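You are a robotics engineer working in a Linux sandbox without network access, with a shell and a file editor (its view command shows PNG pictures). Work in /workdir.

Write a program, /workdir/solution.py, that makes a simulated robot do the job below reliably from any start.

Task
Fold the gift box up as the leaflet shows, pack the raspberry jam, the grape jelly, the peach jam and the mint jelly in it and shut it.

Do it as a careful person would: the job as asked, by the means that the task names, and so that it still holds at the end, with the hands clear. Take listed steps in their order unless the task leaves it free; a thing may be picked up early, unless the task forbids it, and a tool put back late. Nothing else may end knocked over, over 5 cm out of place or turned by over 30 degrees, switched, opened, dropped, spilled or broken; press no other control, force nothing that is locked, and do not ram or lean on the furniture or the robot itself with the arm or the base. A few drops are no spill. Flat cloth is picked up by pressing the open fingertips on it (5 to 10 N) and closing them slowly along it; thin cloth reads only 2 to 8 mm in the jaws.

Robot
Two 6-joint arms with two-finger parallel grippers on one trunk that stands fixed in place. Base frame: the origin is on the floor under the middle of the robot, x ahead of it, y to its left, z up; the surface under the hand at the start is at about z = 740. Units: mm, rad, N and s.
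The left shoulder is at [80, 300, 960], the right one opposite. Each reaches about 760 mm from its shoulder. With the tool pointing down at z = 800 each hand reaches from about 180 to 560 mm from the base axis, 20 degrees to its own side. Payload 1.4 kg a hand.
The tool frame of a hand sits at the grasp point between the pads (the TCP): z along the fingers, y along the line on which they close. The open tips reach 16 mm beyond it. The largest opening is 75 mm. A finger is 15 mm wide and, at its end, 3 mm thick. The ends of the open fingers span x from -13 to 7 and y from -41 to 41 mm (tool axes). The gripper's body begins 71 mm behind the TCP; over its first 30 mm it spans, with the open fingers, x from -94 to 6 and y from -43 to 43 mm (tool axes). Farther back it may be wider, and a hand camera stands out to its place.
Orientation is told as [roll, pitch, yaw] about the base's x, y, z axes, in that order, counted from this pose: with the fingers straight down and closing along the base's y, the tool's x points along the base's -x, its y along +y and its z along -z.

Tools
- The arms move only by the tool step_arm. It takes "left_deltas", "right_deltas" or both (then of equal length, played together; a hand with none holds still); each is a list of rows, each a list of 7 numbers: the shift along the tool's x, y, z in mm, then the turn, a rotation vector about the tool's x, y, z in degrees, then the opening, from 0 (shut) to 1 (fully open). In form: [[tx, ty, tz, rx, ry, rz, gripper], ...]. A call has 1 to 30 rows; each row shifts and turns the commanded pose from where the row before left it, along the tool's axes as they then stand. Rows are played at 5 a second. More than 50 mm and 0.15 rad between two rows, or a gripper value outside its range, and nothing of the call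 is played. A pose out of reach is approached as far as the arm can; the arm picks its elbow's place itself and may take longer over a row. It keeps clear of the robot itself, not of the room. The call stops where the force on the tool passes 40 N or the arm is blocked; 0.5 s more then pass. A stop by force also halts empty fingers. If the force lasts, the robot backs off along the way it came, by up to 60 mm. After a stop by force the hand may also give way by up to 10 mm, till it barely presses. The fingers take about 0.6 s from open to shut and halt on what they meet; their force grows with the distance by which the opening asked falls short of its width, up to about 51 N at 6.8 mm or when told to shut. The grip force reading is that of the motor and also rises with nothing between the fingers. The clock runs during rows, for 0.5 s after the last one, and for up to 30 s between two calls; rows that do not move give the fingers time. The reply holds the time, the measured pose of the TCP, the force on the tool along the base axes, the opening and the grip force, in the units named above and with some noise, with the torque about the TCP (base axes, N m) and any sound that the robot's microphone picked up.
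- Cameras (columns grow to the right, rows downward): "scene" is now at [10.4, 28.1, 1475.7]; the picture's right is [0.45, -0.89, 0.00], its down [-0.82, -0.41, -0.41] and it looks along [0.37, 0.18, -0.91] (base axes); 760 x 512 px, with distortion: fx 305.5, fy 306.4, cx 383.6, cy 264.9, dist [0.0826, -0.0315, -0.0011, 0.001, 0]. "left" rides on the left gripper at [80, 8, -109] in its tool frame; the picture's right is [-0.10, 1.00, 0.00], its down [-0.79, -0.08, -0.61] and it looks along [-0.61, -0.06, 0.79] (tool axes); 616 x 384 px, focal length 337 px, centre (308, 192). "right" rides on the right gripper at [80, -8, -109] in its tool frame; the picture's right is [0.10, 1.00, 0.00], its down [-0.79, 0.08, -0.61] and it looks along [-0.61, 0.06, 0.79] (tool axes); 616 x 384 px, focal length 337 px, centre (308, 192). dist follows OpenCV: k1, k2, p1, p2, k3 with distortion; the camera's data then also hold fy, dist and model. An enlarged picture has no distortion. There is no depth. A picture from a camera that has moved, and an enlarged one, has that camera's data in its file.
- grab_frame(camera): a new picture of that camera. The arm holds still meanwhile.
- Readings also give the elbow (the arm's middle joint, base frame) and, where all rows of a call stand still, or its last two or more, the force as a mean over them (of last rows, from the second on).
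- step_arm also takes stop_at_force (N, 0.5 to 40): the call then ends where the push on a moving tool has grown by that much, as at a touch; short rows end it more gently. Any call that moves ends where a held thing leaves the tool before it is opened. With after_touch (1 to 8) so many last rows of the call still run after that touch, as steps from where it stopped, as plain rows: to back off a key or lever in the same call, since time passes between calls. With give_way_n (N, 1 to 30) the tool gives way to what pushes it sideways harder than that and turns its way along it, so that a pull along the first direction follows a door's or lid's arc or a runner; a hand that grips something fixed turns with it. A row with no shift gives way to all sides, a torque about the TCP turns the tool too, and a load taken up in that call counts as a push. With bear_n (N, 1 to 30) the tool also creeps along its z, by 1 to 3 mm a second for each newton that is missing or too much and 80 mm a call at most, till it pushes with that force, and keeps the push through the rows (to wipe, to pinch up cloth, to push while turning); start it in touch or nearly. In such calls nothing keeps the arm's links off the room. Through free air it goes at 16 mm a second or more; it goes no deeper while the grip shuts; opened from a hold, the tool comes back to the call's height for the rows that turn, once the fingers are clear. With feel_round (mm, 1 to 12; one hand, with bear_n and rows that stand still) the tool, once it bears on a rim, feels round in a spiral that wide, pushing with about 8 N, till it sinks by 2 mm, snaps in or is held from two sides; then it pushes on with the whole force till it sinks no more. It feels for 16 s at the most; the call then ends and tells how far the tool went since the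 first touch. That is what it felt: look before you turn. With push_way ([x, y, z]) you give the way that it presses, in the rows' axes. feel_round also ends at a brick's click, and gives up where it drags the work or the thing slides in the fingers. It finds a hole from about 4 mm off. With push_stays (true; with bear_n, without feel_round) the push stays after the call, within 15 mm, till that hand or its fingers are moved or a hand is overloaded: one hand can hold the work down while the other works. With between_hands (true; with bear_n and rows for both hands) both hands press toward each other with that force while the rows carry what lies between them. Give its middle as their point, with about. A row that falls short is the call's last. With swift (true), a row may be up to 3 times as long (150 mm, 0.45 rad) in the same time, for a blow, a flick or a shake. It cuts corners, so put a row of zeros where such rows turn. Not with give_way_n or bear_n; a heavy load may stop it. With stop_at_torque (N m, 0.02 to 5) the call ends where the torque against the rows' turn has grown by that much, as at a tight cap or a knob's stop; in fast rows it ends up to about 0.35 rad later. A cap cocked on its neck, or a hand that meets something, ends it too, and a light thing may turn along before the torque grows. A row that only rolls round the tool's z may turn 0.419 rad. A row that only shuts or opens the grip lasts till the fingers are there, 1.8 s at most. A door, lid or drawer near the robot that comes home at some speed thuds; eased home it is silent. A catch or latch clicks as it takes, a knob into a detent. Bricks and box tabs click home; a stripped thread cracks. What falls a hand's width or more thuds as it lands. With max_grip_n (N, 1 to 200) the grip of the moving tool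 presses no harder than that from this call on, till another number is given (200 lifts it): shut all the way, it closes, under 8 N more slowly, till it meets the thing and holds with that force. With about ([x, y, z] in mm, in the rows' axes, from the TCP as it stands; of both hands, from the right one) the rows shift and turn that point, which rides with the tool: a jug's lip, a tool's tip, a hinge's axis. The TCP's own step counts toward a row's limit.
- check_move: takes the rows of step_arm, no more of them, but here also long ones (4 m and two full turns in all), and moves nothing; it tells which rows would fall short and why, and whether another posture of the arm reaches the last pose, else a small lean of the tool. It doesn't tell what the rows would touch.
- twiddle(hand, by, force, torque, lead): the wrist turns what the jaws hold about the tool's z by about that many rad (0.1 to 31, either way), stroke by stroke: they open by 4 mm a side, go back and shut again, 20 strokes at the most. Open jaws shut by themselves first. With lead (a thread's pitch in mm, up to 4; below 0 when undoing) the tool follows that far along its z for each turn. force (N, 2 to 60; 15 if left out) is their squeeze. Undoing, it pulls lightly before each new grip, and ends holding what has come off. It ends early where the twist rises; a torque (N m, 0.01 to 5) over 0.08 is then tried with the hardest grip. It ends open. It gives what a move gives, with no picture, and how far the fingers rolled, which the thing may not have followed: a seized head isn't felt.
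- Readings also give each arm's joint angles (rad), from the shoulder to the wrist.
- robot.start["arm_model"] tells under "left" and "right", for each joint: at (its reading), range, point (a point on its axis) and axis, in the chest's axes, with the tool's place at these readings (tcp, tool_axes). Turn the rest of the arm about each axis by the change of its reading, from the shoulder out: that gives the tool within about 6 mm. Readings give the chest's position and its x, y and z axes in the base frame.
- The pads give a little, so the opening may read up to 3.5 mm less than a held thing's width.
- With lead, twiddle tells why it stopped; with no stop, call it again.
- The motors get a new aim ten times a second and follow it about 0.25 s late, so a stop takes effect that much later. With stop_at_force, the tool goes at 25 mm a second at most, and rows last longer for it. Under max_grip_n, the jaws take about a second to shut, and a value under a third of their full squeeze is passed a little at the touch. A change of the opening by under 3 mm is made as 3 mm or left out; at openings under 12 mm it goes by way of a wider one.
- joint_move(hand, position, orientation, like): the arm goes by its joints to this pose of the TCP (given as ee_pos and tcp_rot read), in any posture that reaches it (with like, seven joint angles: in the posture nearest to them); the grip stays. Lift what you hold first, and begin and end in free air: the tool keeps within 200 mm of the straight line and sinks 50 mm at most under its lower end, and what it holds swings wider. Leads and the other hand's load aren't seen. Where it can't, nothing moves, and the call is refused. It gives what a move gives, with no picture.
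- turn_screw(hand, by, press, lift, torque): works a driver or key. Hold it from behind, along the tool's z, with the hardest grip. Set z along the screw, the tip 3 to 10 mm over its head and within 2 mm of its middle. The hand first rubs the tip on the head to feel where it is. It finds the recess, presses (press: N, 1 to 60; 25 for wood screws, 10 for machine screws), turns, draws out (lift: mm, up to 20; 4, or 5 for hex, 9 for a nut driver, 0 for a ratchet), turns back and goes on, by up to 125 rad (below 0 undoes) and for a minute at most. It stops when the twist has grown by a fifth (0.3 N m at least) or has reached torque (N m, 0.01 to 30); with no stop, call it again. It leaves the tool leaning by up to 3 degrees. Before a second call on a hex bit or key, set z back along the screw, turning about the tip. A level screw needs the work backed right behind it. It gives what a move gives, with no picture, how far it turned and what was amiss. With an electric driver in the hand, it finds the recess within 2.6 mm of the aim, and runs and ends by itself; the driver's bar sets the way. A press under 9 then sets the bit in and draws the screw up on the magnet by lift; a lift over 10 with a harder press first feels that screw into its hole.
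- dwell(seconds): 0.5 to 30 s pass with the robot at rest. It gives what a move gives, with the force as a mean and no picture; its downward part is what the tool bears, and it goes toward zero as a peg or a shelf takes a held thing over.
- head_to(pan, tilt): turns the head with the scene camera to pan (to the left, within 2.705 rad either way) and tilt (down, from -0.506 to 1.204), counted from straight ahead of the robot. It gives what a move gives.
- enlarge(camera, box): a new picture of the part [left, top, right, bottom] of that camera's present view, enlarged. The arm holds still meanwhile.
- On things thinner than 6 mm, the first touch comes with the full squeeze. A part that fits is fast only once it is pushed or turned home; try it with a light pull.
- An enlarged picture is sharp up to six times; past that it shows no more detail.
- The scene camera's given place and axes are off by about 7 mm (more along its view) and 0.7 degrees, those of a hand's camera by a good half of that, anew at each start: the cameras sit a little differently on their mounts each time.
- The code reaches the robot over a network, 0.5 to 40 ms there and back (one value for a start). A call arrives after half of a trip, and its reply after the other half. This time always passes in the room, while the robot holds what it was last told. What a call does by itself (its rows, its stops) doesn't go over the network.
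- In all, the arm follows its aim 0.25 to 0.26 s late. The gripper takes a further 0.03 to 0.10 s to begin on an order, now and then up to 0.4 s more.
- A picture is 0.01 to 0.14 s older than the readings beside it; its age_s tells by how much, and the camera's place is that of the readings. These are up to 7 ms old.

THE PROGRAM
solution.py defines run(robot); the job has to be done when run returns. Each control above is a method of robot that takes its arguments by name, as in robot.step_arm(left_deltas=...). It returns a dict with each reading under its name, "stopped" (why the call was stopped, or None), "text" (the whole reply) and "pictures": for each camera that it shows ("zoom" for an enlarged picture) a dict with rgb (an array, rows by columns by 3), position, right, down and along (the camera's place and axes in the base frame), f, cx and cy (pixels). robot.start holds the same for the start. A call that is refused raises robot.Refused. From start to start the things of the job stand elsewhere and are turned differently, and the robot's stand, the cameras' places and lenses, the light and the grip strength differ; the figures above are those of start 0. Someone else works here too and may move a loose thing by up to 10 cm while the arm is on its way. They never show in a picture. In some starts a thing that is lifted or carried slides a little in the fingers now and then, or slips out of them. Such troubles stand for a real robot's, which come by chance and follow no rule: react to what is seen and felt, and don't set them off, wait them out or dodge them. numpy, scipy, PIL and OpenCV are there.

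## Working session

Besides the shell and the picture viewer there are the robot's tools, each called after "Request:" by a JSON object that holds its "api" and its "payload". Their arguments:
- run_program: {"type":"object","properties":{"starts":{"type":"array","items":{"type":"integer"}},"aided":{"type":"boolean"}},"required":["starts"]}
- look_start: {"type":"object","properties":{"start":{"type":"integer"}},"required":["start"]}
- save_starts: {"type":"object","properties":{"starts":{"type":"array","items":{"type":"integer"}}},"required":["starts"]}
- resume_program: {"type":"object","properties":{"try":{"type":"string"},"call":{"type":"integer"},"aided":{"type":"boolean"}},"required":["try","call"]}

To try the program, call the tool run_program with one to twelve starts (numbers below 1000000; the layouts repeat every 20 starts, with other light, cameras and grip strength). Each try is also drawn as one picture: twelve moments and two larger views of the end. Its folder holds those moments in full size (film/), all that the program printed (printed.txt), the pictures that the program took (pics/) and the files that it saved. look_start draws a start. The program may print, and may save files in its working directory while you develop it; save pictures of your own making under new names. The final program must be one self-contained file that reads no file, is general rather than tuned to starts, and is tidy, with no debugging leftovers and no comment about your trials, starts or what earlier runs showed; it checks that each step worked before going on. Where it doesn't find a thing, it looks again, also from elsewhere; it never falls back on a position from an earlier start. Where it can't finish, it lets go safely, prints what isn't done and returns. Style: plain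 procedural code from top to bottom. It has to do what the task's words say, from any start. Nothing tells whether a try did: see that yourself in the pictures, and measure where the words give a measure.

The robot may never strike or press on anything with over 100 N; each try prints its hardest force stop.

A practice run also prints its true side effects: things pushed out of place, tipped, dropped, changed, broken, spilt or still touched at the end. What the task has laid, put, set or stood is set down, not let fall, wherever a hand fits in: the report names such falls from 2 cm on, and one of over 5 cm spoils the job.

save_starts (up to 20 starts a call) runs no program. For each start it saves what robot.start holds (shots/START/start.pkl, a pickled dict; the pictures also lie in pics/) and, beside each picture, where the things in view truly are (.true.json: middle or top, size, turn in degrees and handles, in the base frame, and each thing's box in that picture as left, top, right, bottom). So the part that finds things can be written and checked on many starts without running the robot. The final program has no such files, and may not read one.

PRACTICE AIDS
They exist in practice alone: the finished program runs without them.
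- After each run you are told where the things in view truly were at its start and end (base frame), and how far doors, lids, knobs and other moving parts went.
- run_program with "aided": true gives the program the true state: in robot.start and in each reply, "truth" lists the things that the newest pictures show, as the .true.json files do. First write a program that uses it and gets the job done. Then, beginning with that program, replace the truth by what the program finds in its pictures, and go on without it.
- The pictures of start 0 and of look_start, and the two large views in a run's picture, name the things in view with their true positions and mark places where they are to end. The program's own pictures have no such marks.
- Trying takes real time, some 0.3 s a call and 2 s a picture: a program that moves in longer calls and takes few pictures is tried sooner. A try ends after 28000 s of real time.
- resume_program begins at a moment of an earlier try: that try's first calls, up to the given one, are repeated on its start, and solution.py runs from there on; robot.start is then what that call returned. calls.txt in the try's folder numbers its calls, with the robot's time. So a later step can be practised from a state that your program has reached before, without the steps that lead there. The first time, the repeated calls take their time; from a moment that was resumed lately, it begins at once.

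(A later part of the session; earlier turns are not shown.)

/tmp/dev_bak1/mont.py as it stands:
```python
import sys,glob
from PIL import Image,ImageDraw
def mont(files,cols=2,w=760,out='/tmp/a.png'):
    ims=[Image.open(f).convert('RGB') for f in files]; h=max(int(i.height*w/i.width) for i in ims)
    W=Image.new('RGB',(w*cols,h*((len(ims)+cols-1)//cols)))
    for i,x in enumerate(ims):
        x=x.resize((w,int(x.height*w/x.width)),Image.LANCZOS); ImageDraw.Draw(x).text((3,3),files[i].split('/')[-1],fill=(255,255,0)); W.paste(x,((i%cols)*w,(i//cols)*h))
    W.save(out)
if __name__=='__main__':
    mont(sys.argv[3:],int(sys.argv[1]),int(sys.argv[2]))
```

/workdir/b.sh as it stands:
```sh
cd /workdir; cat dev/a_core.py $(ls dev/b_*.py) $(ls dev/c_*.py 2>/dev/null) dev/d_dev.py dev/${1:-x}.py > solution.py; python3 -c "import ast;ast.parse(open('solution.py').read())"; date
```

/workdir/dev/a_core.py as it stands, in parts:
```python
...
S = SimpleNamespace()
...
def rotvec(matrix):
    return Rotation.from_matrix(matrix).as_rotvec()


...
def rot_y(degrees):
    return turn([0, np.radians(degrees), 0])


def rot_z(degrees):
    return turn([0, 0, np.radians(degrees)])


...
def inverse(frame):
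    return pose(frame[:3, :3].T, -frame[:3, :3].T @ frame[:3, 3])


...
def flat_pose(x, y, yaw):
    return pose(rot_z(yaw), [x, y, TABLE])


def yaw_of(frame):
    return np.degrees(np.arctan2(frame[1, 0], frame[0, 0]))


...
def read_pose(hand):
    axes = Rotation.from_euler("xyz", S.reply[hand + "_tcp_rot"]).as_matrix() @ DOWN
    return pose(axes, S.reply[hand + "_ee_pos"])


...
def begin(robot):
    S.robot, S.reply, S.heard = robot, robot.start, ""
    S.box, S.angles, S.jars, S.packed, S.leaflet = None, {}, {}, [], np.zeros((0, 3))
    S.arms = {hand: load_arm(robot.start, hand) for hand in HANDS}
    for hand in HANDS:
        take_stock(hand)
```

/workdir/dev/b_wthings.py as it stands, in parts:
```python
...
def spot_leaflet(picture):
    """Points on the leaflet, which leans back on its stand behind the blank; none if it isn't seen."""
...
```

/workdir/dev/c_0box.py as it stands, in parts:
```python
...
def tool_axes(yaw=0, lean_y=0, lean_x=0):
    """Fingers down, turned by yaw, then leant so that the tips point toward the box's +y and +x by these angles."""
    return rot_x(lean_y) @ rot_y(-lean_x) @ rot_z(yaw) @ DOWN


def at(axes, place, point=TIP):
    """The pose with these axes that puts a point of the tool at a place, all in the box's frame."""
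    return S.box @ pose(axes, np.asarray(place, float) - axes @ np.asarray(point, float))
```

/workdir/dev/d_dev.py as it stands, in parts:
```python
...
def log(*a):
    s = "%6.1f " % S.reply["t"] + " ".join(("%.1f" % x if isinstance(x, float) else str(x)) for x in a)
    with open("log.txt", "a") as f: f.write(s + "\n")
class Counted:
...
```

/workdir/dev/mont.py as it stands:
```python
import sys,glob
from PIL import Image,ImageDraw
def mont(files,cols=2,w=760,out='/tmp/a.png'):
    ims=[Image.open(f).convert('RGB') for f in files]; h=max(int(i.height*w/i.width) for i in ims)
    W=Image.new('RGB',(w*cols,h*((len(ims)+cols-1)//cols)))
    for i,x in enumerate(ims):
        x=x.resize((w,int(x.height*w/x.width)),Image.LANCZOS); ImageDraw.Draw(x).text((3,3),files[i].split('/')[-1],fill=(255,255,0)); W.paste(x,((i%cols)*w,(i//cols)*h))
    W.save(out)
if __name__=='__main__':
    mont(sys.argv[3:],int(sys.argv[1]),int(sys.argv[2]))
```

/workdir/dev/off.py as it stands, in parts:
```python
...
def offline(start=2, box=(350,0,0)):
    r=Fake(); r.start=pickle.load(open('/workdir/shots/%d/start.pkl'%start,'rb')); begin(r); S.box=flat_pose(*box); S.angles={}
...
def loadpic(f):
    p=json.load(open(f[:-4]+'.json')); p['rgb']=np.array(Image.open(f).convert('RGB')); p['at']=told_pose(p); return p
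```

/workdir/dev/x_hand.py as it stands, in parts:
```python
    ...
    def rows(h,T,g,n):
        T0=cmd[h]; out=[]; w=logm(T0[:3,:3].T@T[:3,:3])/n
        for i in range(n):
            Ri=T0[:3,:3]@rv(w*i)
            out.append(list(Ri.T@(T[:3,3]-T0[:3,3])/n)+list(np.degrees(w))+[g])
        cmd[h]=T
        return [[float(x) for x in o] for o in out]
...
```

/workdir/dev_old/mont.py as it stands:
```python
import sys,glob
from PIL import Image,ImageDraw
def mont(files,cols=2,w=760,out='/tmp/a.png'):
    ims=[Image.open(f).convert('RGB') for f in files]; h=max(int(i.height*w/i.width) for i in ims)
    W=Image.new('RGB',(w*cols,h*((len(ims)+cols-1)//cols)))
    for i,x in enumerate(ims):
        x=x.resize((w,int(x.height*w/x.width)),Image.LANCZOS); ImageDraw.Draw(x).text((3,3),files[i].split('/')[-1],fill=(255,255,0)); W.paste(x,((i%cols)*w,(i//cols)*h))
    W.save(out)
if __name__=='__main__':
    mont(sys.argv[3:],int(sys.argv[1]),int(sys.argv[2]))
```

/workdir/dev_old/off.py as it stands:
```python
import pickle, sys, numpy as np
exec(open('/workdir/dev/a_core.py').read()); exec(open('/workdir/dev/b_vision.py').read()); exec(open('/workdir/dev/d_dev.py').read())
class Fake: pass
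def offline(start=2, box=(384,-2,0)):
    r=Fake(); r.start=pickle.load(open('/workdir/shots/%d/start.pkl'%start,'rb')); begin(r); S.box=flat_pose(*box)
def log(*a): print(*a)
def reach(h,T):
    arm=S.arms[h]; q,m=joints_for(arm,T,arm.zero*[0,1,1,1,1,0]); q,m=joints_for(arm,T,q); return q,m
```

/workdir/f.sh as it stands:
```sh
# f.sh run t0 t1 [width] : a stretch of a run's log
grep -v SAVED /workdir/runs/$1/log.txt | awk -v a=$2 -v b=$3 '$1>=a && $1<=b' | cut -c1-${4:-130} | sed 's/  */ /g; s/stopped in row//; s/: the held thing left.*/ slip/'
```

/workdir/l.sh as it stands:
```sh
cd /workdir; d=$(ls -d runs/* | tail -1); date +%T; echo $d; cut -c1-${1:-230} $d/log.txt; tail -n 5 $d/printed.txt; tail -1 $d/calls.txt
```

```bash
cd /workdir; cat > /tmp/t.py <<'EOF'
exec(open('/workdir/dev/off.py').read())
for s in range(20):
    offline(s); p=loadpic('/workdir/shots/%d/pics/000_scene.png'%s)
    d=json.load(open('/workdir/shots/%d/pics/000_scene.true.json'%s)); d=d if isinstance(d,list) else d['things']
    b=[x for x in d if x['name']=='gift box'][0]; S.box=flat_pose(*b['centre'][:2],(b['yaw']+180)%180-90)
    L=spot_leaflet(p)
    f=L[L[:,2]<741]
    if len(f): 
        sl=np.polyfit(f[:,1],f[:,0],1); print(s,b['centre'][:2],round(yaw_of(S.box)),'foot',f[[0,-1],:2].round().tolist(),'at y=0 %.0f'%sl[1],'slope %.0f'%np.degrees(sl[0]), 'min', f[np.abs(f[:,1])<110,0].min(initial=999).round())
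    else: print(s,'none')
EOF
python3 /tmp/t.py; ls runs/047_start14/pics | head -20 | tr '\n' ' '; grep -h leaflet runs/047_*/log.txt
```

```text
0 [417.0, 128.0] -13 foot [[718.0, -60.0], [733.0, 390.0]] at y=0 720 slope 2 min 718.0
1 [386.0, -7.0] 9 foot [[628.0, -91.0], [691.0, 344.0]] at y=0 641 slope 8 min 628.0
2 [384.0, -2.0] 2 foot [[623.0, -281.0], [711.0, 304.0]] at y=0 665 slope 9 min 650.0
3 [373.0, -78.0] -20 foot [[712.0, -210.0], [654.0, 240.0]] at y=0 685 slope -7 min 672.0
4 [347.0, -50.0] -12 foot [[656.0, -210.0], [636.0, 225.0]] at y=0 646 slope -3 min 642.0
5 [297.0, -25.0] -8 foot [[647.0, -191.0], [552.0, 334.0]] at y=0 612 slope -10 min 593.0
6 [290.0, -7.0] 17 foot [[592.0, -277.0], [605.0, 353.0]] at y=0 598 slope 1 min 596.0
7 [282.0, 65.0] -12 foot [[599.0, -370.0], [584.0, 245.0]] at y=0 590 slope -1 min 587.0
8 [343.0, -62.0] 14 foot [[637.0, -457.0], [601.0, 158.0]] at y=0 610 slope -3 min 604.0
9 [389.0, 67.0] 16 foot [[615.0, -430.0], [695.0, 110.0]] at y=0 679 slope 9 min 664.0
10 [286.0, 0.0] 4 foot [[632.0, -122.0], [661.0, 373.0]] at y=0 639 slope 3 min 633.0
11 [297.0, -20.0] -8 foot [[546.0, -380.0], [611.0, 220.0]] at y=0 587 slope 6 min 575.0
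12 [359.0, 212.0] 7 foot [[676.0, -60.0], [676.0, 375.0]] at y=0 676 slope 0 min 676.0
13 [396.0, 92.0] -25 foot [[747.0, -183.0], [720.0, 612.0]] at y=0 741 slope -2 min 737.0
14 [249.0, 4.0] 0 foot [[612.0, -392.0], [561.0, 148.0]] at y=0 575 slope -5 min 565.0
15 [329.0, 17.0] 18 foot [[661.0, -215.0], [661.0, 340.0]] at y=0 661 slope -0 min 661.0
16 none
17 [283.0, 57.0] -21 foot [[595.0, -150.0], [622.0, 420.0]] at y=0 602 slope 3 min 597.0
18 [300.0, 162.0] -1 foot [[620.0, -237.0], [625.0, 213.0]] at y=0 623 slope 1 min 622.0
19 [449.0, -59.0] 3 foot [[702.0, -350.0], [728.0, 220.0]] at y=0 718 slope 3 min 713.0
000_left.json 000_left.png 000_right.json 000_right.png 000_scene.json 000_scene.png 003_scene.json 003_scene.png 004_zoom.json 004_zoom.png 006_scene.json 006_scene.png 007_zoom.json 007_zoom.png 008_zoom.json 008_zoom.png 010_left.json 010_left.png 012_left.json 012_left.png    4.8 leaflet [[557.6046791168776, -270.20000000000005], [604.9632347057299, 164.79999999999995]]
   4.4 leaflet [[678.8931513348117, -62.69], [675.2372979799276, 372.31]]
   4.7 leaflet [[578.5810950434901, -54.200000000000045], [538.0197054292091, 380.79999999999995]]
   5.0 leaflet [[723.9047552614157, -173.63], [708.2743995731953, 261.37]]
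   5.0 leaflet [[614.066331925861, -207.17000000000004], [625.8007134176285, 242.82999999999996]]
   4.5 leaflet [[629.2278129726227, -216.14], [696.563112577461, 233.86]]
```

View /workdir/runs/049_start14/film.png

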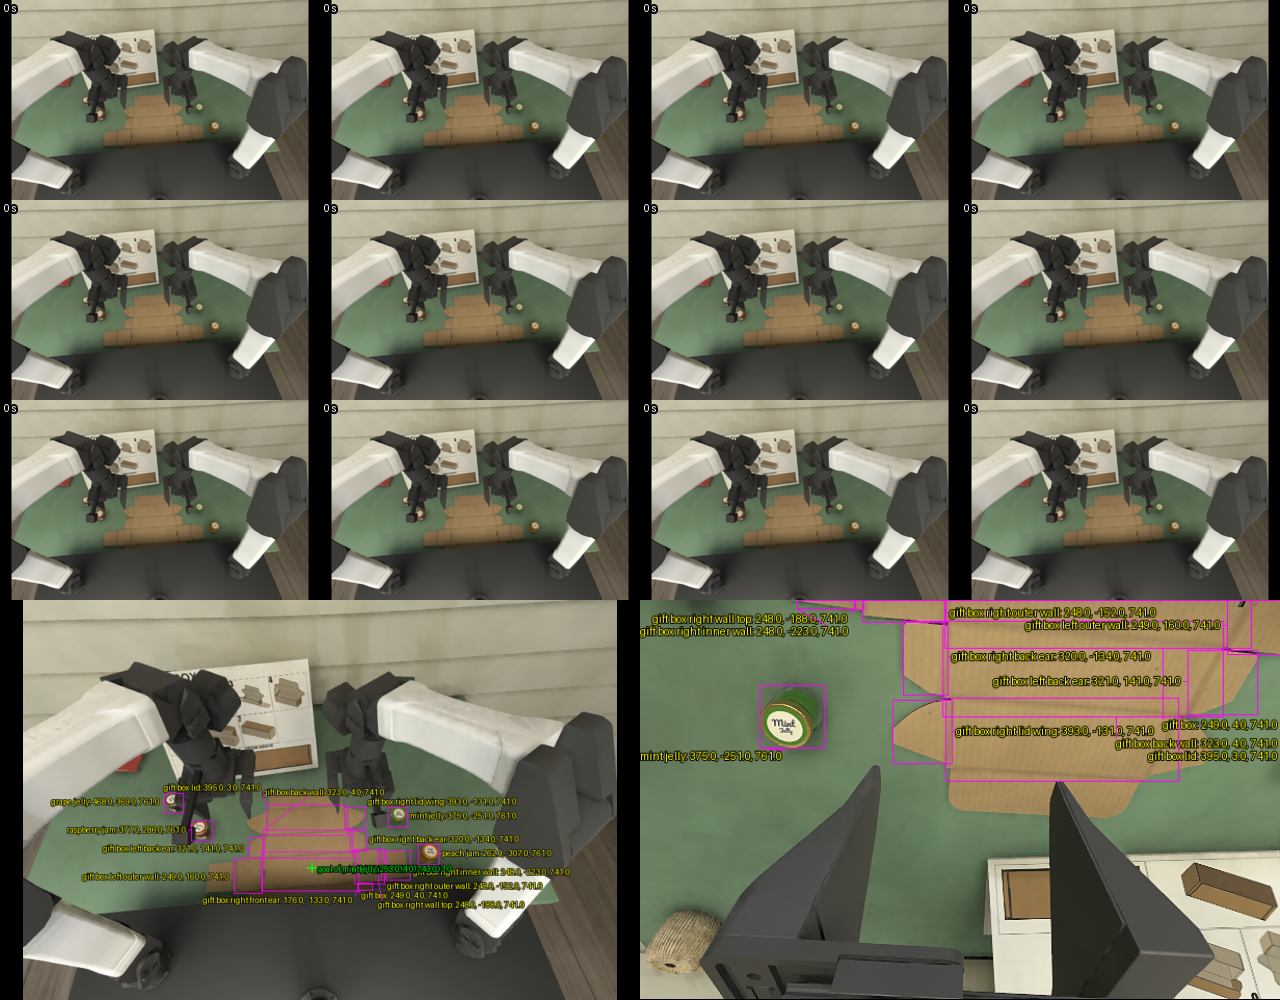

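```bash
cd /workdir; cat > dev/x.py <<'EOF'
def run(robot):
    begin(Counted(robot)); S.box = flat_pose(0, 0, 0)
    hand = "left"; arm = S.arms[hand]
    def rows_for(frames, g):
        cur = read_pose(hand); rows = []
        for f in frames:
            s = inverse(cur) @ f; rows.append([*map(float, s[:3, 3]), *map(float, np.degrees(rotvec(s[:3, :3]))), g]); cur = f
        return rows
    def probe(yaw, tilt, lean, y, z, g):
        axes = rot_y(tilt) @ rot_z(yaw + 90) @ tool_axes(-90, -lean)
        hi, step = 330.0, 8.0
        for _ in range(2):
            xs = hi - step * np.arange(26)
            text = robot.check_move(left_deltas=rows_for([at(axes, (330, y, z))] + [at(axes, (x, y, z)) for x in xs], g))["text"]
            m = re.findall(r"row (\d+): the arm would meet", text)
            if not m: return text[:60]
            hi = xs[max(int(m[0]) - 3, 0)]; step = 0.5
        return hi
    for c in [(-90,-2,10,108,z,1.0) for z in (-8,3,30,60,80,100,120,150)] + [(-90,-2,10,108,3,g) for g in (0.9,0.5,0.0)] + \
             [(-90,t,10,108,3,1.0) for t in (-6,0,4,8,20,38)] + [(yaw,-2,lean,108,3,1.0) for yaw in (-110,-100,-80,-70) for lean in (0,10,30)]:
        log(c, probe(*c))
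EOF
sh b.sh; grep -hE "blank " runs/047_start1[148]/log.txt
```

```text
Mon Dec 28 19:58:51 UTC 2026
   3.5 blank [304.9 -25. ] -8.1 0.8 757
  35.7 blank [304.9 -25. ] -8.1 0.8 759
 100.2 blank [304.7 -25. ] -8.0 0.8 767
 100.2 ===== slide the blank into reach 0
 113.6 blank [304. -10.] -4.2 0.8 752
 171.5 blank [304. -10.] -4.2 0.8 754
   3.5 blank [247.7  10. ] -0.5 0.7 646
  35.0 blank [247.7  10.1] -0.5 0.7 646
 100.5 blank [247.8  10. ] -0.5 0.7 646
 100.5 ===== slide the blank into reach 0
 113.4 blank [292.3   1.6] -0.2 0.8 707
 169.7 blank [292.3   1.6] -0.2 0.8 707
   3.7 blank [316.  157.1] -0.3 0.8 731
  36.6 blank [316.  157.1] -0.3 0.8 764
  91.5 blank [316.  157.1] -0.3 0.8 764
  91.5 ===== slide the blank into reach 0
 107.2 blank [321.6  36.3] 1.0 0.8 839
 107.2 ===== slide the blank into reach 1
 120.5 blank [324.6   8.1] 1.0 0.8 837
 177.4 blank [324.6   8.1] 1.0 0.8 837
```

Request:
{"api": "run_program", "payload": {"starts": [14], "aided": true}}

```text
start 14: the program ran to its end; ended at 1 s after 57 calls; force stops 0; side effects: none; picture: runs/050_start14/film.png
truly, at the start (base frame, mm): gift box middle [249.0, 4.0, 741.0], turned -90.0 degrees; raspberry jam middle [377.0, 286.0, 761.0], turned -110.0 degrees; gift box inside top [253.0, 4.0, 743.0], turned -90.0 degrees; grape jelly middle [468.0, 369.0, 761.0], turned -137.0 degrees; peach jam middle [262.0, -307.0, 761.0], turned 82.0 degrees; mint jelly middle [375.0, -251.0, 761.0], turned 91.0 degrees; gift box right back ear middle [320.0, -134.0, 741.0], turned to 0.0 degrees (shut 90.0, open 0.0); gift box right outer wall middle [248.0, -152.0, 741.0], turned to -0.0 degrees (shut 90.0, open 0.0); gift box right lid wing middle [393.0, -131.0, 741.0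], turned to 0.0 degrees (shut 90.0, open 0.0); gift box right wall top middle [248.0, -188.0, 741.0], turned to -0.0 degrees (shut 90.0, open 0.0); gift box back wall middle [323.0, 4.0, 741.0], turned to -0.0 degrees (shut 90.0, open 0.0); gift box right inner wall middle [248.0, -223.0, 741.0], turned to -0.0 degrees (shut 90.0, open 0.0); gift box lid middle [395.0, 3.0, 741.0], turned to -0.0 degrees (shut 90.0, open 0.0); gift box right front ear middle [176.0, -133.0, 741.0], turned to -0.0 degrees (shut 90.0, open 0.0); gift box left back ear middle [321.0, 141.0, 741.0], turned to 0.0 degrees (shut 90.0, open 0.0); gift box left outer wall middle [249.0, 160.0, 741.0], turned to -0.0 degrees (shut 90.0, open 0.0)
truly, at the end (base frame, mm): gift box middle [249.0, 4.0, 741.0], turned -90.0 degrees; raspberry jam middle [377.0, 286.0, 761.0], turned -110.0 degrees; gift box inside top [253.0, 4.0, 743.0], turned -90.0 degrees; grape jelly middle [468.0, 369.0, 761.0], turned -137.0 degrees; peach jam middle [262.0, -307.0, 761.0], turned 82.0 degrees; mint jelly middle [375.0, -251.0, 761.0], turned 91.0 degrees; gift box right back ear middle [320.0, -134.0, 741.0], turned to 0.0 degrees (shut 90.0, open 0.0); gift box right outer wall middle [248.0, -152.0, 741.0], turned to -0.0 degrees (shut 90.0, open 0.0); gift box right lid wing middle [393.0, -131.0, 741.0], turned to 0.0 degrees (shut 90.0, open 0.0); gift box right wall top middle [248.0, -188.0, 741.0], turned to -0.0 degrees (shut 90.0, open 0.0); gift box back wall middle [323.0, 4.0, 741.0], turned to -0.0 degrees (shut 90.0, open 0.0); gift box right inner wall middle [248.0, -223.0, 741.0], turned to -0.0 degrees (shut 90.0, open 0.0); gift box lid middle [395.0, 3.0, 741.0], turned to -0.0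 degrees (shut 90.0, open 0.0); gift box right front ear middle [176.0, -133.0, 741.0], turned to -0.0 degrees (shut 90.0, open 0.0); gift box left back ear middle [321.0, 141.0, 741.0], turned to 0.0 degrees (shut 90.0, open 0.0); gift box left outer wall middle [249.0, 160.0, 741.0], turned to -0.0 degrees (shut 90.0, open 0.0)
truly, parts that move: gift box right back ear turns from 90 (shut) to 0 (open) degrees: 0 at the start, 0 to 0 on the way, 0 at the end; gift box right outer wall turns from 90 (shut) to 0 (open) degrees: -0 at the start, -0 to -0 on the way, -0 at the end; gift box right lid wing turns from 90 (shut) to 0 (open) degrees: 0 at the start, 0 to 0 on the way, 0 at the end; gift box right wall top turns from 90 (shut) to 0 (open) degrees: -0 at the start, -0 to -0 on the way, -0 at the end; gift box back wall turns from 90 (shut) to 0 (open) degrees: -0 at the start, -0 to -0 on the way, -0 at the end; gift box right inner wall turns from 90 (shut) to 0 (open) degrees: -0 at the start, -0 to -0 on the way, -0 at the end; gift box lid turns from 90 (shut) to 0 (open) degrees: -0 at the start, -0 to -0 on the way, -0 at the end; gift box right front ear turns from 90 (shut) to 0 (open) degrees: -0 at the start, -0 to -0 on the way, -0 at the end
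```

```bash
cd /workdir; sh l.sh 120
```

```text
19:59:22
runs/050_start14
   0.0 (-90, -2, 10, 108, -8, 1.0) 228.0
   0.0 (-90, -2, 10, 108, 3, 1.0) 228.0
   0.0 (-90, -2, 10, 108, 30, 1.0) 228.0
   0.0 (-90, -2, 10, 108, 60, 1.0) 221.5
   0.0 (-90, -2, 10, 108, 80, 1.0) 213.0
   0.0 (-90, -2, 10, 108, 100, 1.0) 205.5
   0.0 (-90, -2, 10, 108, 120, 1.0) 201.5
   0.0 (-90, -2, 10, 108, 150, 1.0) every row is in reach
   0.0 (-90, -2, 10, 108, 3, 0.9) 228.0
   0.0 (-90, -2, 10, 108, 3, 0.5) 228.0
   0.0 (-90, -2, 10, 108, 3, 0.0) 228.0
   0.0 (-90, -6, 10, 108, 3, 1.0) 234.5
   0.0 (-90, 0, 10, 108, 3, 1.0) 224.5
   0.0 (-90, 4, 10, 108, 3, 1.0) 219.5
   0.0 (-90, 8, 10, 108, 3, 1.0) 214.5
   0.0 (-90, 20, 10, 108, 3, 1.0) 197.5
   0.0 (-90, 38, 10, 108, 3, 1.0) 180.5
   0.0 (-110, -2, 0, 108, 3, 1.0) 254.5
   0.0 (-110, -2, 10, 108, 3, 1.0) 249.0
   0.0 (-110, -2, 30, 108, 3, 1.0) 239.5
   0.0 (-100, -2, 0, 108, 3, 1.0) 242.0
   0.0 (-100, -2, 10, 108, 3, 1.0) 240.0
   0.0 (-100, -2, 30, 108, 3, 1.0) 234.5
   0.0 (-80, -2, 0, 108, 3, 1.0) 227.5
   0.0 (-80, -2, 10, 108, 3, 1.0) 229.5
   0.0 (-80, -2, 30, 108, 3, 1.0) 234.0
   0.0 (-70, -2, 0, 108, 3, 1.0) 224.5
   0.0 (-70, -2, 10, 108, 3, 1.0) 230.0
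   0.0 (-70, -2, 30, 108, 3, 1.0) 237.5
57 0.5 s check_move
```

```bash
cd /workdir; sh f.sh 047_start16 160 262 150; 
```

```text
 163.3 right view 167 misses 1.4 1.9 True
 166.9 right view 402 misses 2.4 2.4 True
 169.8 right view 204 misses 2.1 2.3 True
 174.4 blank [343.2 13.4] -1.8 0.9 820
 174.4 ===== raise the front wall 0
 177.2 astride TRUTH ([349.0, 6.0, 742.0], -92.0, 0) 
 181.3 grip l -37,107,2 e 0,1,1 F -3,-2,24 g68 
 181.3 grip r -37,-107,2 e 1,-1,1 F -4,2,23 g69 
 182.9 tilt 8 l -39,107,2 e 3,1,1 F -2,-2,24 g67 front=11 
 184.1 tilt 17 l -40,108,3 e 3,0,1 F -2,-1,20 g66 front=20 
 191.0 grip l -38,109,2 e 2,-1,1 F -2,1,24 g70 front=6 
 191.0 grip r -36,-108,2 e 0,0,1 F -4,2,26 g70 
 192.7 tilt 8 l -38,108,2 e 1,0,1 F -2,0,23 g68 front=17 
 193.7 tilt 16 l -39,109,2 e 2,-1,1 F -3,-1,23 g67 front=26 
 195.0 tilt 28 l -42,109,3 e 4,-1,0 F -1,-1,18 g64 front=38 
 196.2 tilt 38 l -43,110,4 e 5,-2,0 F -1,0,19 g63 front=48 
 201.8 STOP  5 (right hand) slip
 202.5 deep r -42,-113,3 e 12,5,0 F -1,0,18 g52 front=54 
 206.9 deep l -72,121,27 e 41,-13,-24 F 0,0,0 g29 front=56 
 208.4 STOP  3 (right hand) slip
 209.1 over l -47,116,3 e 16,-8,0 F 0,-1,15 g26 front=78 LFE=-2 
 209.1 over r -42,-111,3 e 10,3,0 F -1,2,19 g26 
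 210.8 over l -49,117,3 e 17,-9,0 F -2,0,10 g17 front=94 
 210.8 over r -43,-113,3 e 12,5,0 F -1,1,15 g18 
 212.1 over l -48,118,4 e 17,-10,-1 F -5,0,10 g13 front=110 
 212.1 over r -44,-114,4 e 12,6,0 F -4,1,12 g12 
 214.0 over l -43,117,5 e 12,-9,-1 F -5,0,11 g8 front=125 
 214.0 over r -41,-115,4 e 10,7,0 F -4,1,11 g8 
 216.0 STOP  3 (left hand) slip
 216.7 over l -36,115,3 e 5,-7,0 F -2,-1,10 g4 RFE=-3 
 216.7 over r -35,-115,2 e 4,7,1 F -1,2,12 g4 
 224.4 STOP  13 (left hand): the force on the tool passed its limit at 48 N (the readings are from after the
 224.4 TROUBLE  13 (left hand): the force on the tool passed its limit at 48 N (the readings are from after the stop); th
 239.8 LOOK 345,12,-1 true 350,5,-1 front=79
 239.8 ===== raise the back wall 0
 250.6 grip l -41,49,17 e -4,1,-1 F -1,-1,1 g2 front=79 
 253.8 under r 209,-83,4 e -2,1,0 F 1,-2,1 g0 LO=4 LT=2 
```

```bash
cd /workdir; grep -n "out of reach\|slow" runs/047_start12/calls.txt | head -5; sh f.sh 047_start12 255 300 150
```

```text
 255.9 deep r -45,-113,3 e 14,5,0 F -5,2,13 g52 front=53 
 260.7 STOP  3 (right hand) slip
 261.5 deep l -41,107,3 e 10,1,0 F -4,-3,24 g29 front=65 
 263.1 STOP  2 (left hand) slip
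 264.0 over l -42,108,3 e 11,0,0 F -2,-1,19 g27 front=78 
 264.0 over r -45,-113,2 e 13,5,1 F -4,-2,15 g25 
 265.2 over l -42,108,3 e 11,0,0 F -3,-2,17 g17 front=92 
 265.2 over r -45,-113,3 e 13,5,0 F -3,-1,16 g17 
 266.5 over l -42,110,3 e 12,-2,0 F -6,-2,10 g14 front=107 
 266.5 over r -44,-114,3 e 13,6,-1 F -5,0,13 g14 
 268.8 STOP  4 (left hand) slip
 270.0 over l -30,110,3 e 0,-2,-1 F 3,-3,20 g11 front=120 
 270.0 over r -30,-112,3 e -1,4,-1 F -4,-1,15 g10 
 272.0 STOP  3 (left hand) slip
 272.9 over l -36,113,13 e 4,-5,-10 F -3,-10,29 g3 front=129 
 272.9 over r -36,-111,14 e 5,3,-11 F -2,5,18 g5 
 280.0 STOP  10 (left hand): the force on the tool passed its limit at 46 N (the readings are from after the
 280.0 TROUBLE  10 (left hand): the force on the tool passed its limit at 46 N (the readings are from after the stop); th
 293.9 LOOK 348,12,3 true 349,2,3 front=75
 293.9 ===== raise the back wall 0
```

```bash
cd /workdir; awk '$2>=196 && $2<=226' runs/047_start16/calls.txt | cut -c1-200; echo; awk '$2>=225 && $2<=256' runs/047_start12/calls.txt | cut -c1-200;  sh f.sh 047_start12 215 256 200; sh f.sh 047_start2 195 235 200
```

```text
150 196.2 s step_arm
151 197.5 s step_arm
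152 199.5 s step_arm
153 201.8 s step_arm
154 202.5 s step_arm
155 203.9 s step_arm
156 205.8 s step_arm
157 206.9 s step_arm
158 208.4 s step_arm
159 209.1 s step_arm
160 210.8 s step_arm
161 212.1 s step_arm
162 214.0 s step_arm
163 216.0 s step_arm
164 216.7 s step_arm
165 221.3 s dwell
166 224.4 s step_arm
167 225.6 s step_arm

165 225.9 s dwell
166 227.4 s step_arm
167 228.5 s step_arm
168 229.5 s step_arm
169 230.2 s step_arm
170 245.8 s step_arm
171 247.4 s step_arm
172 248.4 s step_arm
173 249.7 s step_arm
174 250.9 s step_arm
175 252.4 s step_arm
176 254.4 s step_arm
177 255.9 s step_arm
 221.6 grip l -41,104,3 e 2,4,0 F -1,-2,22 g64 
 221.6 grip r -38,-106,3 e 0,-2,0 F -1,2,19 g66 
 223.2 tilt 8 l -42,105,2 e 6,3,1 F -3,-2,26 g63 front=11 
 224.4 tilt 17 l -42,106,3 e 6,2,0 F -3,-2,22 g63 front=20 
 245.8 grip l -40,106,1 e 2,2,2 F -4,-1,26 g67 front=6 
 245.8 grip r -38,-108,2 e 1,0,1 F 0,-1,19 g68 
 247.4 tilt 8 l -39,105,2 e 3,3,1 F -3,-2,25 g66 front=16 
 248.4 tilt 16 l -40,106,2 e 3,2,1 F -2,-2,24 g66 front=25 
 249.7 tilt 28 l -44,107,3 e 6,1,0 F -2,-1,20 g61 front=36 
 250.9 tilt 38 l -43,107,4 e 6,1,0 F -1,-1,19 g61 front=45 
 255.9 deep r -45,-113,3 e 14,5,0 F -5,2,13 g52 front=53 
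 200.6 grip l -44,50,17 e 0,0,-2 F 0,0,1 g2 front=78 
 203.9 under r 206,-83,5 e 1,1,-1 F 0,-2,-1 g0 LO=3 LT=2 
 212.5 press l 11,-11,5 e -1,1,-2 F -2,-2,22 g75 back=2 
 213.6 f r 203,-83,28 e 1,1,4 F -2,-1,-1 g0 back=8 lid=5 
 214.8 f r 199,-82,58 e -3,2,2 F 3,1,-3 g0 back=17 lid=9 
 215.9 f r 183,-77,91 e -4,3,2 F 4,-3,-3 g0 back=30 
 217.1 f r 152,-72,127 e -2,0,-1 F 4,-5,-2 g0 back=48 
 218.2 f r 123,-72,146 e -1,0,0 F 3,-4,-2 g0 back=62 
 219.1 f r 102,-70,156 e 0,-2,-1 F 3,-2,-3 g0 back=70 
 219.1 up TRUTH ([352.0, 9.0, 741.0], -85.0, 0) 
 227.4 press l 11,235,3 e -1,-1,0 F 2,1,25 g40 LO=-0 LT=-0 lid=2 
 228.5 f r 164,-73,113 e -3,1,3 F 3,0,-2 g0 LO=2 LW=-5 
 229.7 f r 133,-71,143 e -6,1,0 F 2,-2,0 g0 LO=4 LW=-27 lid=5 
 230.8 f r 94,-70,161 e -3,0,-2 F 4,-3,0 g0 LT=1 LW=-39 lid=7 
 232.1 f r 40,-60,167 e 5,0,0 F 1,0,-1 g0 LBE=-2 LW=-17 
 233.2 f r 3,-48,158 e 0,-2,0 F 1,0,-2 g0 LO=-0 LT=-0 
 234.4 f r -31,-45,134 e 2,0,-3 F 1,-1,1 g0 
```

```bash
cd /workdir; cut -c1-420 runs/048_start14/log.txt | grep -v "^left\|^right\|^chest\|^head" | head -20; cat dev/ed.py; cat dev/dry.py
```

```text
 172.4 hover l -35,110,60 e -1,-2,0 F 0,1,0 g75  
 172.4 [0.9, 0.18, 0.0, 2.32, 0.55, 1.51, -0.63] [101.8, 247.0, 1219.9] [0.91, 0.18, 2.32, 0.55, 1.51, -0.63]
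 172.4 hover r -36,-110,61 e 0,2,-1 F 0,-1,0 g75  
 172.4 [0.9, 0.14, 0.0, 2.37, 0.52, 1.5, -0.67] [95.0, -256.0, 1221.0] [0.91, 0.14, 2.36, 0.51, 1.5, -0.67]
 172.4 taken
 173.2 t: 173.2
 173.2 down l -31,106,54 e -5,2,-42 F 1,0,2 g75  left hand out of reach, approached as far as the arm can: row 1 (row 1: the arm  | right hand out of reach, approached as far as the arm can: row 1 (row 1: the arm
 173.2 [0.9, 0.2, 0.0, 2.33, 0.5, 1.51, -0.63] [105.0, 243.1, 1219.1] [0.91, 0.33, 2.38, 0.34, 1.51, -0.63]
 173.2 down r -34,-108,59 e -2,0,-47 F 0,0,0 g75  left hand out of reach, approached as far as the arm can: row 1 (row 1: the arm  | right hand out of reach, approached as far as the arm can: row 1 (row 1: the arm
 173.2 [0.9, 0.15, 0.0, 2.37, 0.5, 1.5, -0.67] [96.0, -253.8, 1221.1] [0.91, 0.3, 2.43, 0.29, 1.5, -0.67]
 178.7 alone l -31,105,54 e -5,3,-42 F 1,-1,3 g75  left hand out of reach, approached as far as the arm can: row 1 (row 1: the arm 
 178.7 [0.9, 0.2, 0.0, 2.33, 0.5, 1.51, -0.63] [105.0, 243.1, 1219.1] [0.91, 0.33, 2.38, 0.34, 1.51, -0.63]
 178.7 alone r -54,-489,206 e 1,0,-2 F 1,0,0 g75  left hand out of reach, approached as far as the arm can: row 1 (row 1: the arm 
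 178.7 [-0.54, -0.03, 0.0, 1.93, 1.28, 1.59, -0.9] [71.0, -306.9, 1224.0] [-0.54, -0.02, 1.94, 1.27, 1.6, -0.91]
def sub(f,old,new):
    f='/workdir/dev/'+f; s=open(f).read(); assert old in s,(f,old[:60]); open(f,'w').write(s.replace(old,new))
def block(f,a,b,new):
    f='/workdir/dev/'+f; s=open(f).read(); i=s.index(a); j=s.index(b,i) if b else len(s); open(f,'w').write(s[:i]+new+s[j:])
"""dry run with a stand-in robot that follows exactly"""
import sys
exec(open('/workdir/dev/off.py').read())
start=int(sys.argv[1]); QUIET=len(sys.argv)>2
START=pickle.load(open('/workdir/shots/%d/start.pkl'%start,'rb'))
TR={x['name']:x for x in json.load(open('/workdir/shots/%d/pics/000_scene.true.json'%start))['things']}
POSES=[]; STAGE=['']
class Dry:
    Refused=KeyError; start=START; n=0
    def __init__(s): s.r=dict(START); s.r['text']=' click'; s.r['stopped']=None
    def step_arm(s,**k):
        n=0
        for h in HANDS:
            if h+'_deltas' not in k: continue
            arm=S.arms[h]; n=len(k[h+'_deltas']); T=arm.sent; q=arm.joints
            s.r[h+'_ee_pos']=T[:3,3]; s.r[h+'_tcp_rot']=Rotation.from_matrix(T[:3,:3]@DOWN).as_euler('xyz')
            j=np.zeros(7); j[JOINTS]=q; s.r[h+'_joint angles']=j; s.r[h+'_force']=np.zeros(3); s.r[h+'_wrist_torque']=np.zeros(3)
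            s.r[h+'_finger_gap']=arm.gap if k.get('max_grip_n') not in (12,25) else {12:70,25:41}[k['max_grip_n']]
            if arm.load: s.r[h+'_finger_gap']=41
        s.r['t']+=0.5+0.2*n; s.n+=1; return dict(s.r)
    def dwell(s,seconds): s.r['t']+=seconds; return dict(s.r)
    def head_to(s,**k): return dict(s.r)
_rt=row_toward; WORST={}
def row_toward(hand,frame,gap,bias):
    r=_rt(hand,frame,gap,bias); q=S.arms[hand].joints; e=ease(hand,q); POSES.append((STAGE[0],hand,frame,gap,q,S.box))
    m,rad=arm_balls(hand,frame,gap,q); room=(cKDTree(np.vstack([S.leaflet,[0,0,0]])).query(m)[0]-rad).min()
    w=WORST.setdefault(STAGE[0],[9,999,999]); w[0]=min(w[0],e); w[1]=min(w[1],room); w[2]=min(w[2],(m[:-8,0]-rad[:-8]).min())
    return r
def log(*a):
    if a[0]=='=====': STAGE[0]=a[1]
    if a[0] in ('MISS','tight way','TROUBLE','aside','FOLLOW ENDED'): print('  ',STAGE[0],*[np.round(x,1) if isinstance(x,(float,np.ndarray)) else x for x in a])
def nothing(*a,**k): pass
st=snap=save_state=look=find_blank=nothing
S.angles={}
def calibrate(v): pass
def find_jars(): pass
def sight_jar(h,n): return np.zeros(2)
def see_packed(): S.packed=[n for n in FLAVOURS if n not in S.jars]
_fp=free_place
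def survey():
    park(*HANDS); b=TR['gift box']; S.box=flat_pose(*b['centre'][:2],(b['yaw']+180)%180-90)
    p=dict(START['pictures']['scene']); p['at']=told_pose(p); S.leaflet=spot_leaflet(p)
    p['rgb']=np.zeros_like(p['rgb'])+np.uint8([60,100,60]); S.wide=p
    S.jars={n:tuple(TR[n]['centre'][:2]) if n in TR else (560,350) for n in FLAVOURS}
begin(Dry()); STEPS[0]=('s',survey); t=time.time(); work_through(STEPS)
print('start',start,'sim',S.reply['t'],'calls',S.robot.n,'cpu %.0f'%(time.time()-t))
print('; '.join('%s %.2f/%.0f/%.0f'%(k,*v) for k,v in WORST.items() if v[0]<0.08 or v[1]<15 or v[2]<110))
pickle.dump(POSES,open('/tmp/poses%d.pkl'%start,'wb'))
```

```bash
cd /workdir; grep -n "=====" runs/047_start16/log.txt | tail -9 | cut -c1-80; t=$(grep "lock the right side wall 0" runs/047_start16/log.txt | awk '{print $1}'); sh f.sh 047_start16 $(echo "$t-20" | bc) $(echo "$t+75" | bc) 170
```

```text
76: 174.4 ===== raise the front wall 0
107: 239.8 ===== raise the back wall 0
131: 301.8 ===== slide the box into reach 0
135: 315.9 ===== turn the right ears in 0
157: 362.5 ===== turn the left ears in 0
179: 409.1 ===== lock the right side wall 0
203: 466.2 ===== lock the right side wall 1
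209: 479.2 ===== lock the right side wall 2
215: 492.6 ===== lock the right side wall 3bash: bc: command not found
bash: bc: command not found
```

```bash
cd /workdir; t=$(grep "lock the right side wall 0" runs/047_start2/log.txt | awk '{print $1}'); sh f.sh 047_start2 $(echo "$t" | bc) $(echo "$t+58" | bc) 170
```

```text
bash: bc: command not found
bash: bc: command not found
```

```bash
cd /workdir; sh f.sh 047_start16 395 480 170; grep "lock the right side wall 0" runs/047_start2/log.txt runs/047_start12/log.txt
```

```text
 395.1 f l 24,110,34 e 4,1,-1 F -1,1,-1 g0 LBE=111 
 395.8 f l 30,102,32 e 2,1,0 F -2,2,2 g0 back=64 LBE=126 
 396.6 f l 34,97,28 e 2,1,1 F -3,1,1 g0 back=61 LBE=141 
 397.3 f l 34,97,26 e 2,0,2 F -2,0,-1 g0 LBE=143 
 409.1 LOOK 397,-1,-1 true 403,-7,0 front=66 back=62 LFE=86(84) LBE=82
 409.1 ===== lock the right side wall 0
 419.6 grip l -49,33,16 e 2,3,-1 F -1,0,0 g2 LBE=82 
 422.6 under TRUTH ([400.0, -4.0, 754.0], -90.0, 5) LO=4
 425.2 hold l -43,33,17 e 2,3,-1 F 0,1,7 g2 front=90 LO=1 RI=4 RO=6 RT=4 
 426.3 f r 1,-237,29 e -1,1,1 F 1,-1,-1 g0 RI=6 RO=13 RT=7 
 427.6 f r 1,-220,66 e -1,0,1 F 2,-2,-2 g0 RI=8 RO=28 RT=9 
 429.0 f r 1,-194,96 e -1,2,0 F 3,-1,-2 g0 RFE=85 RO=48 
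 430.3 f r -1,-154,115 e 1,-1,0 F 0,-1,0 g0 RFE=87 RO=69 
 431.5 f r 1,-122,121 e -1,0,-2 F 2,-2,0 g66 RBE=87 RFE=89 RO=86 
 432.7 f r 10,-92,110 e 0,0,1 F 2,-1,0 g69 RBE=90 RI=14 RO=90 RT=27 
 433.6 f r 13,-73,94 e -1,-1,-2 F -1,-2,2 g69 RT=52 
 434.6 f r 13,-69,71 e -1,1,-1 F -1,-2,2 g64 RT=78 
 436.0 f r 13,-67,56 e -1,-3,-1 F -1,1,1 g58 RBE=88 RI=12 RO=88 RT=98 
 437.3 f r 12,-74,43 e 0,-1,-2 F -1,0,2 g53 RBE=90 RI=24 RO=90 RT=100 
 438.5 f r 11,-84,27 e 1,0,0 F -1,0,1 g42 RI=46 
 439.2 f r 11,-91,18 e 1,-2,0 F -1,0,1 g33 RI=57 
 440.7 STOP  2 (right hand) slip
 444.2 drag r 20,-116,32 e -10,-3,-14 F -13,-3,28 g8 RI=110 RT=70 
 452.3 LOOK 400,2,0 true 406,-5,0 front=89 back=63 RO=90(90) RT=83(70) RI=97(109)
 460.3 rim r 2,-116,70 e -2,-1,-2 F 1,1,19 g24 RI=108 
 461.1 rim r 1,-116,69 e -1,-1,-1 F 2,2,24 g24 
 461.9 rim r 1,-116,67 e -1,-1,1 F 2,1,29 g24 
 466.2 LOOK 400,2,0 true 406,-5,0 front=88 back=62 RO=89(90) RT=83(70) RI=97(109)
 466.2 ===== lock the right side wall 1
 473.4 rim r 2,-115,70 e -2,-2,-2 F 1,3,18 g24 
 474.2 rim r 0,-116,69 e 0,-1,-1 F 0,1,24 g24 
 474.9 rim r 1,-115,68 e -1,-2,0 F 2,2,28 g24 
 479.2 LOOK 400,2,0 true 405,-5,0 front=89 back=62 RO=90(90) RT=83(70) RI=97(108)
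 479.2 ===== lock the right side wall 2
runs/047_start2/log.txt: 378.4 ===== lock the right side wall 0
runs/047_start12/log.txt: 467.9 ===== lock the right side wall 0
```

```bash
cd /workdir; sh f.sh 047_start2 400 500 150 | grep -v " f [lr] [0-9-]*,-\?[12][0-9][0-9]"; echo; sh f.sh 047_start12 492 530 150; ls runs/047_start16/pics | tail -8
```

```text
 401.9 f r 8,-92,111 e 2,0,0 F -2,-2,0 g69 RBE=90 RI=13 RO=90 RT=26 
 402.8 f r 12,-73,94 e 0,-1,-2 F -1,-2,2 g69 RT=53 
 403.7 f r 13,-66,71 e -1,-2,-1 F -2,0,1 g64 RT=78 
 404.8 f r 11,-68,56 e 1,-2,-1 F -2,0,2 g60 RBE=88 RI=12 RO=88 RT=96 
 406.0 f r 13,-73,41 e -1,-2,0 F 0,-1,1 g53 RBE=90 RI=24 RO=90 RT=100 
 406.7 f r 14,-83,28 e -2,-1,-1 F -1,0,2 g43 RI=42 
 407.9 f r 12,-92,18 e 0,-1,0 F 0,0,1 g33 RI=57 
 411.5 drag r 14,-118,25 e -4,-1,-7 F -11,-2,28 g9 RI=106 RT=74 
 419.5 LOOK 404,1,2 true 403,-2,2 front=88 back=59 RO=90(90) RT=83(79) RI=97(100)
 426.5 rim r -3,-117,66 e 3,0,2 F 0,2,17 g24 RI=87 RT=92 
 430.6 LOOK 404,1,2 true 403,-2,2 front=89 back=58 RO=89(90) RT=83(92) RI=97(87)
 430.6 ===== lock the left side wall 0
 440.7 grip r -45,-37,15 e 3,1,1 F 0,-1,2 g2 
 443.7 under TRUTH ([397.0, -4.0, 754.0], -88.0, 5) 
 445.6 hold r -44,-36,15 e 3,0,1 F 2,1,8 g2 LI=4 LO=7 LT=5 
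 453.5 f l 8,91,111 e 2,1,0 F 0,2,0 g69 LBE=90 LFE=90 LI=14 LO=90 LT=28 
 454.4 f l 13,74,93 e -1,0,-1 F -1,1,0 g69 LT=54 
 455.3 f l 13,68,70 e -1,0,0 F -1,2,1 g66 LT=78 
 456.3 f l 12,69,56 e 0,1,-1 F -1,0,2 g59 LI=12 LT=95 
 457.0 f l 11,74,41 e 1,1,0 F -1,0,2 g53 LI=23 LT=100 
 458.2 f l 12,86,27 e 0,-2,0 F 0,1,1 g43 LI=46 
 459.4 f l 12,92,19 e 0,1,-1 F -1,1,2 g33 LI=56 
 460.8 STOP  2 (left hand) slip
 464.1 drag l 20,117,32 e -10,2,-14 F -11,2,26 g9 LI=108 LT=72 
 472.5 LOOK 404,-2,1 true 402,-4,2 front=89 back=57 LO=88(90) LT=83(77) LI=97(102) RT=83(92) RI=97(87)
 480.6 rim l 0,116,67 e 0,1,1 F 0,-2,16 g24 LI=85 LT=95 heard: click
 484.7 LOOK 404,-2,1 true 402,-4,2 front=89 back=57 LO=88(90) LT=83(95) LI=97(85) RT=83(92) RI=97(87)
 484.7 ===== set the back wall upright 0
 492.8 grip l -42,25,19 e 0,0,-2 F 1,0,0 g2 
 497.8 behind TRUTH ([403.0, -4.0, 742.0], -89.0, 1) 
 499.7 f r 103,-61,155 e -2,1,1 F 3,-2,0 g0 back=76 

 492.3 f r 9,-91,108 e 1,-1,3 F 0,-1,0 g69 RBE=90 RI=14 RO=90 RT=30 
 493.2 f r 12,-75,94 e 0,1,-2 F -3,-1,1 g69 RT=52 
 494.2 f r 13,-68,72 e -1,0,-2 F -2,-1,1 g64 RT=77 
 495.1 f r 12,-69,56 e 0,-1,-1 F -1,-1,1 g59 RI=12 RT=95 
 496.4 f r 13,-74,44 e -1,-1,-3 F 0,-1,2 g53 RI=21 RT=100 
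 497.6 f r 12,-83,28 e 0,-1,-1 F -1,0,2 g43 RI=42 
 498.4 f r 13,-93,17 e -1,0,1 F 0,0,2 g33 RI=58 
 499.9 STOP  2 (right hand) slip
 503.2 drag r 11,-118,23 e -1,-1,-5 F -6,-1,14 g9 RI=110 RT=71 
 512.5 LOOK 407,0,-1 true 408,-11,0 front=88 back=62 RO=90(90) RT=83(70) RI=97(109)
 520.9 rim r 1,-117,70 e -1,0,-2 F 0,2,17 g24 
 521.6 rim r 0,-117,70 e 0,0,-2 F 0,0,21 g24 RI=108 
 522.6 rim r -1,-119,68 e 1,2,0 F 0,1,26 g24 
 527.6 LOOK 407,0,-1 true 408,-11,0 front=88 back=62 RO=89(90) RT=83(70) RI=97(109)
 527.6 ===== lock the right side wall 1
372_zoom.json
372_zoom.png
381_zoom.json
381_zoom.png
389_zoom.json
389_zoom.png
398_zoom.json
398_zoom.png
```

```bash
cd /workdir; ls runs/047_start16/pics | tr '\n' ' ' | sed 's/[0-9]*_[a-z]*.json//g' | cut -c1-1500; cat dev/rect2.py
```

```text
 000_left.png  000_right.png  000_scene.png  003_scene.png  004_zoom.png  006_scene.png  007_zoom.png  008_zoom.png  010_left.png  012_left.png  015_left.png  017_left.png  021_right.png  023_right.png  025_right.png  028_right.png  030_right.png  034_scene.png  035_zoom.png  036_zoom.png  037_zoom.png  039_left.png  042_left.png  053_right.png  055_right.png  066_right.png  068_right.png  077_zoom.png  078_zoom.png  081_scene.png  082_zoom.png  095_scene.png  096_zoom.png  108_scene.png  109_zoom.png  111_left.png  113_left.png  116_left.png  118_left.png  120_left.png  123_left.png  125_left.png  127_left.png  130_left.png  133_right.png  136_right.png  138_right.png  140_right.png  143_right.png  145_right.png  147_right.png  150_right.png  152_right.png  155_scene.png  156_zoom.png  158_zoom.png  206_zoom.png  226_zoom.png  243_zoom.png  249_zoom.png  256_zoom.png  263_zoom.png  279_zoom.png  295_zoom.png  301_zoom.png  316_zoom.png  331_zoom.png  338_zoom.png  364_zoom.png  372_zoom.png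  381_zoom.png  389_zoom.png  398_zoom.png 
import json,numpy as np,cv2
c=json.load(open('runs/001_start0/pics/006_zoom.json')); im=cv2.imread('runs/001_start0/pics/006_zoom.png')
def rect(th,c0,S,xr,yr):
    R=np.array([[np.cos(th),-np.sin(th),0],[np.sin(th),np.cos(th),0],[0,0,1]])
    ys=np.arange(yr[0],yr[1],-1/S); xs=np.arange(xr[0],xr[1],-1/S)
    Y,X=np.meshgrid(ys,xs)
    P=np.stack([X,Y,0*X],-1)@R.T+c0-np.array(c['position'])
    z=P@c['along']; u=c['cx']+c['f']*(P@c['right'])/z; v=c['cy']+c['f']*(P@c['down'])/z
    return cv2.remap(im,u.astype('f4'),v.astype('f4'),cv2.INTER_CUBIC)
th=np.radians(-12.8); R=np.array([[np.cos(th),-np.sin(th),0],[np.sin(th),np.cos(th),0],[0,0,1]])
c0=np.array([417,128,743.])+R@np.array([7.7,11.7,0]); th+=np.radians(0.95)
S=4
o=rect(th,c0,S,(260,-115),(30,-275))
o=np.clip(o*1.4,0,255).astype('u1')
g=o.copy()
for x in range(-110,260,10):
    cv2.line(g,(0,int((260-x)*S)),(2000,int((260-x)*S)),(255,255,255) if x%50==0 else (0,0,0)); cv2.putText(o,str(x),(2,int((260-x)*S)),0,.4,(255,255,255))
for y in range(-270,30,10):
    cv2.line(g,(int((30-y)*S),0),(int((30-y)*S),2000),(255,255,255) if y%50==0 else (0,0,0)); cv2.putText(o,str(-y),(int((30-y)*S),12),0,.4,(255,255,255))
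cv2.imwrite('/tmp/rect.png',cv2.addWeighted(o,.8,g,.2,0))
o=rect(th,c0,S,(280,-125),(290,-290)).astype(float)
m=((o[...,2]-o[...,1])>0).astype('u1')
cs,_=cv2.findContours(m,cv2.RETR_EXTERNAL,cv2.CHAIN_APPROX_NONE); k=max(cs,key=len)
a=cv2.approxPolyDP(k,3,True)[:,0]
print([(round(280-p[1]/S,1),round(290-p[0]/S,1)) for p in a.tolist()])
```

```bash
cd /workdir; python3 - <<'EOF'
from PIL import Image
a=Image.open('runs/047_start16/pics/364_zoom.png'); print(a.size)
b=Image.open('runs/047_start16/pics/156_zoom.png')
EOF
python3 dev/mont.py 2 760 runs/047_start16/pics/364_zoom.png runs/047_start16/pics/156_zoom.png runs/047_start16/pics/138_right.png runs/047_start16/pics/147_right.png
```

```text
(760, 511)
```

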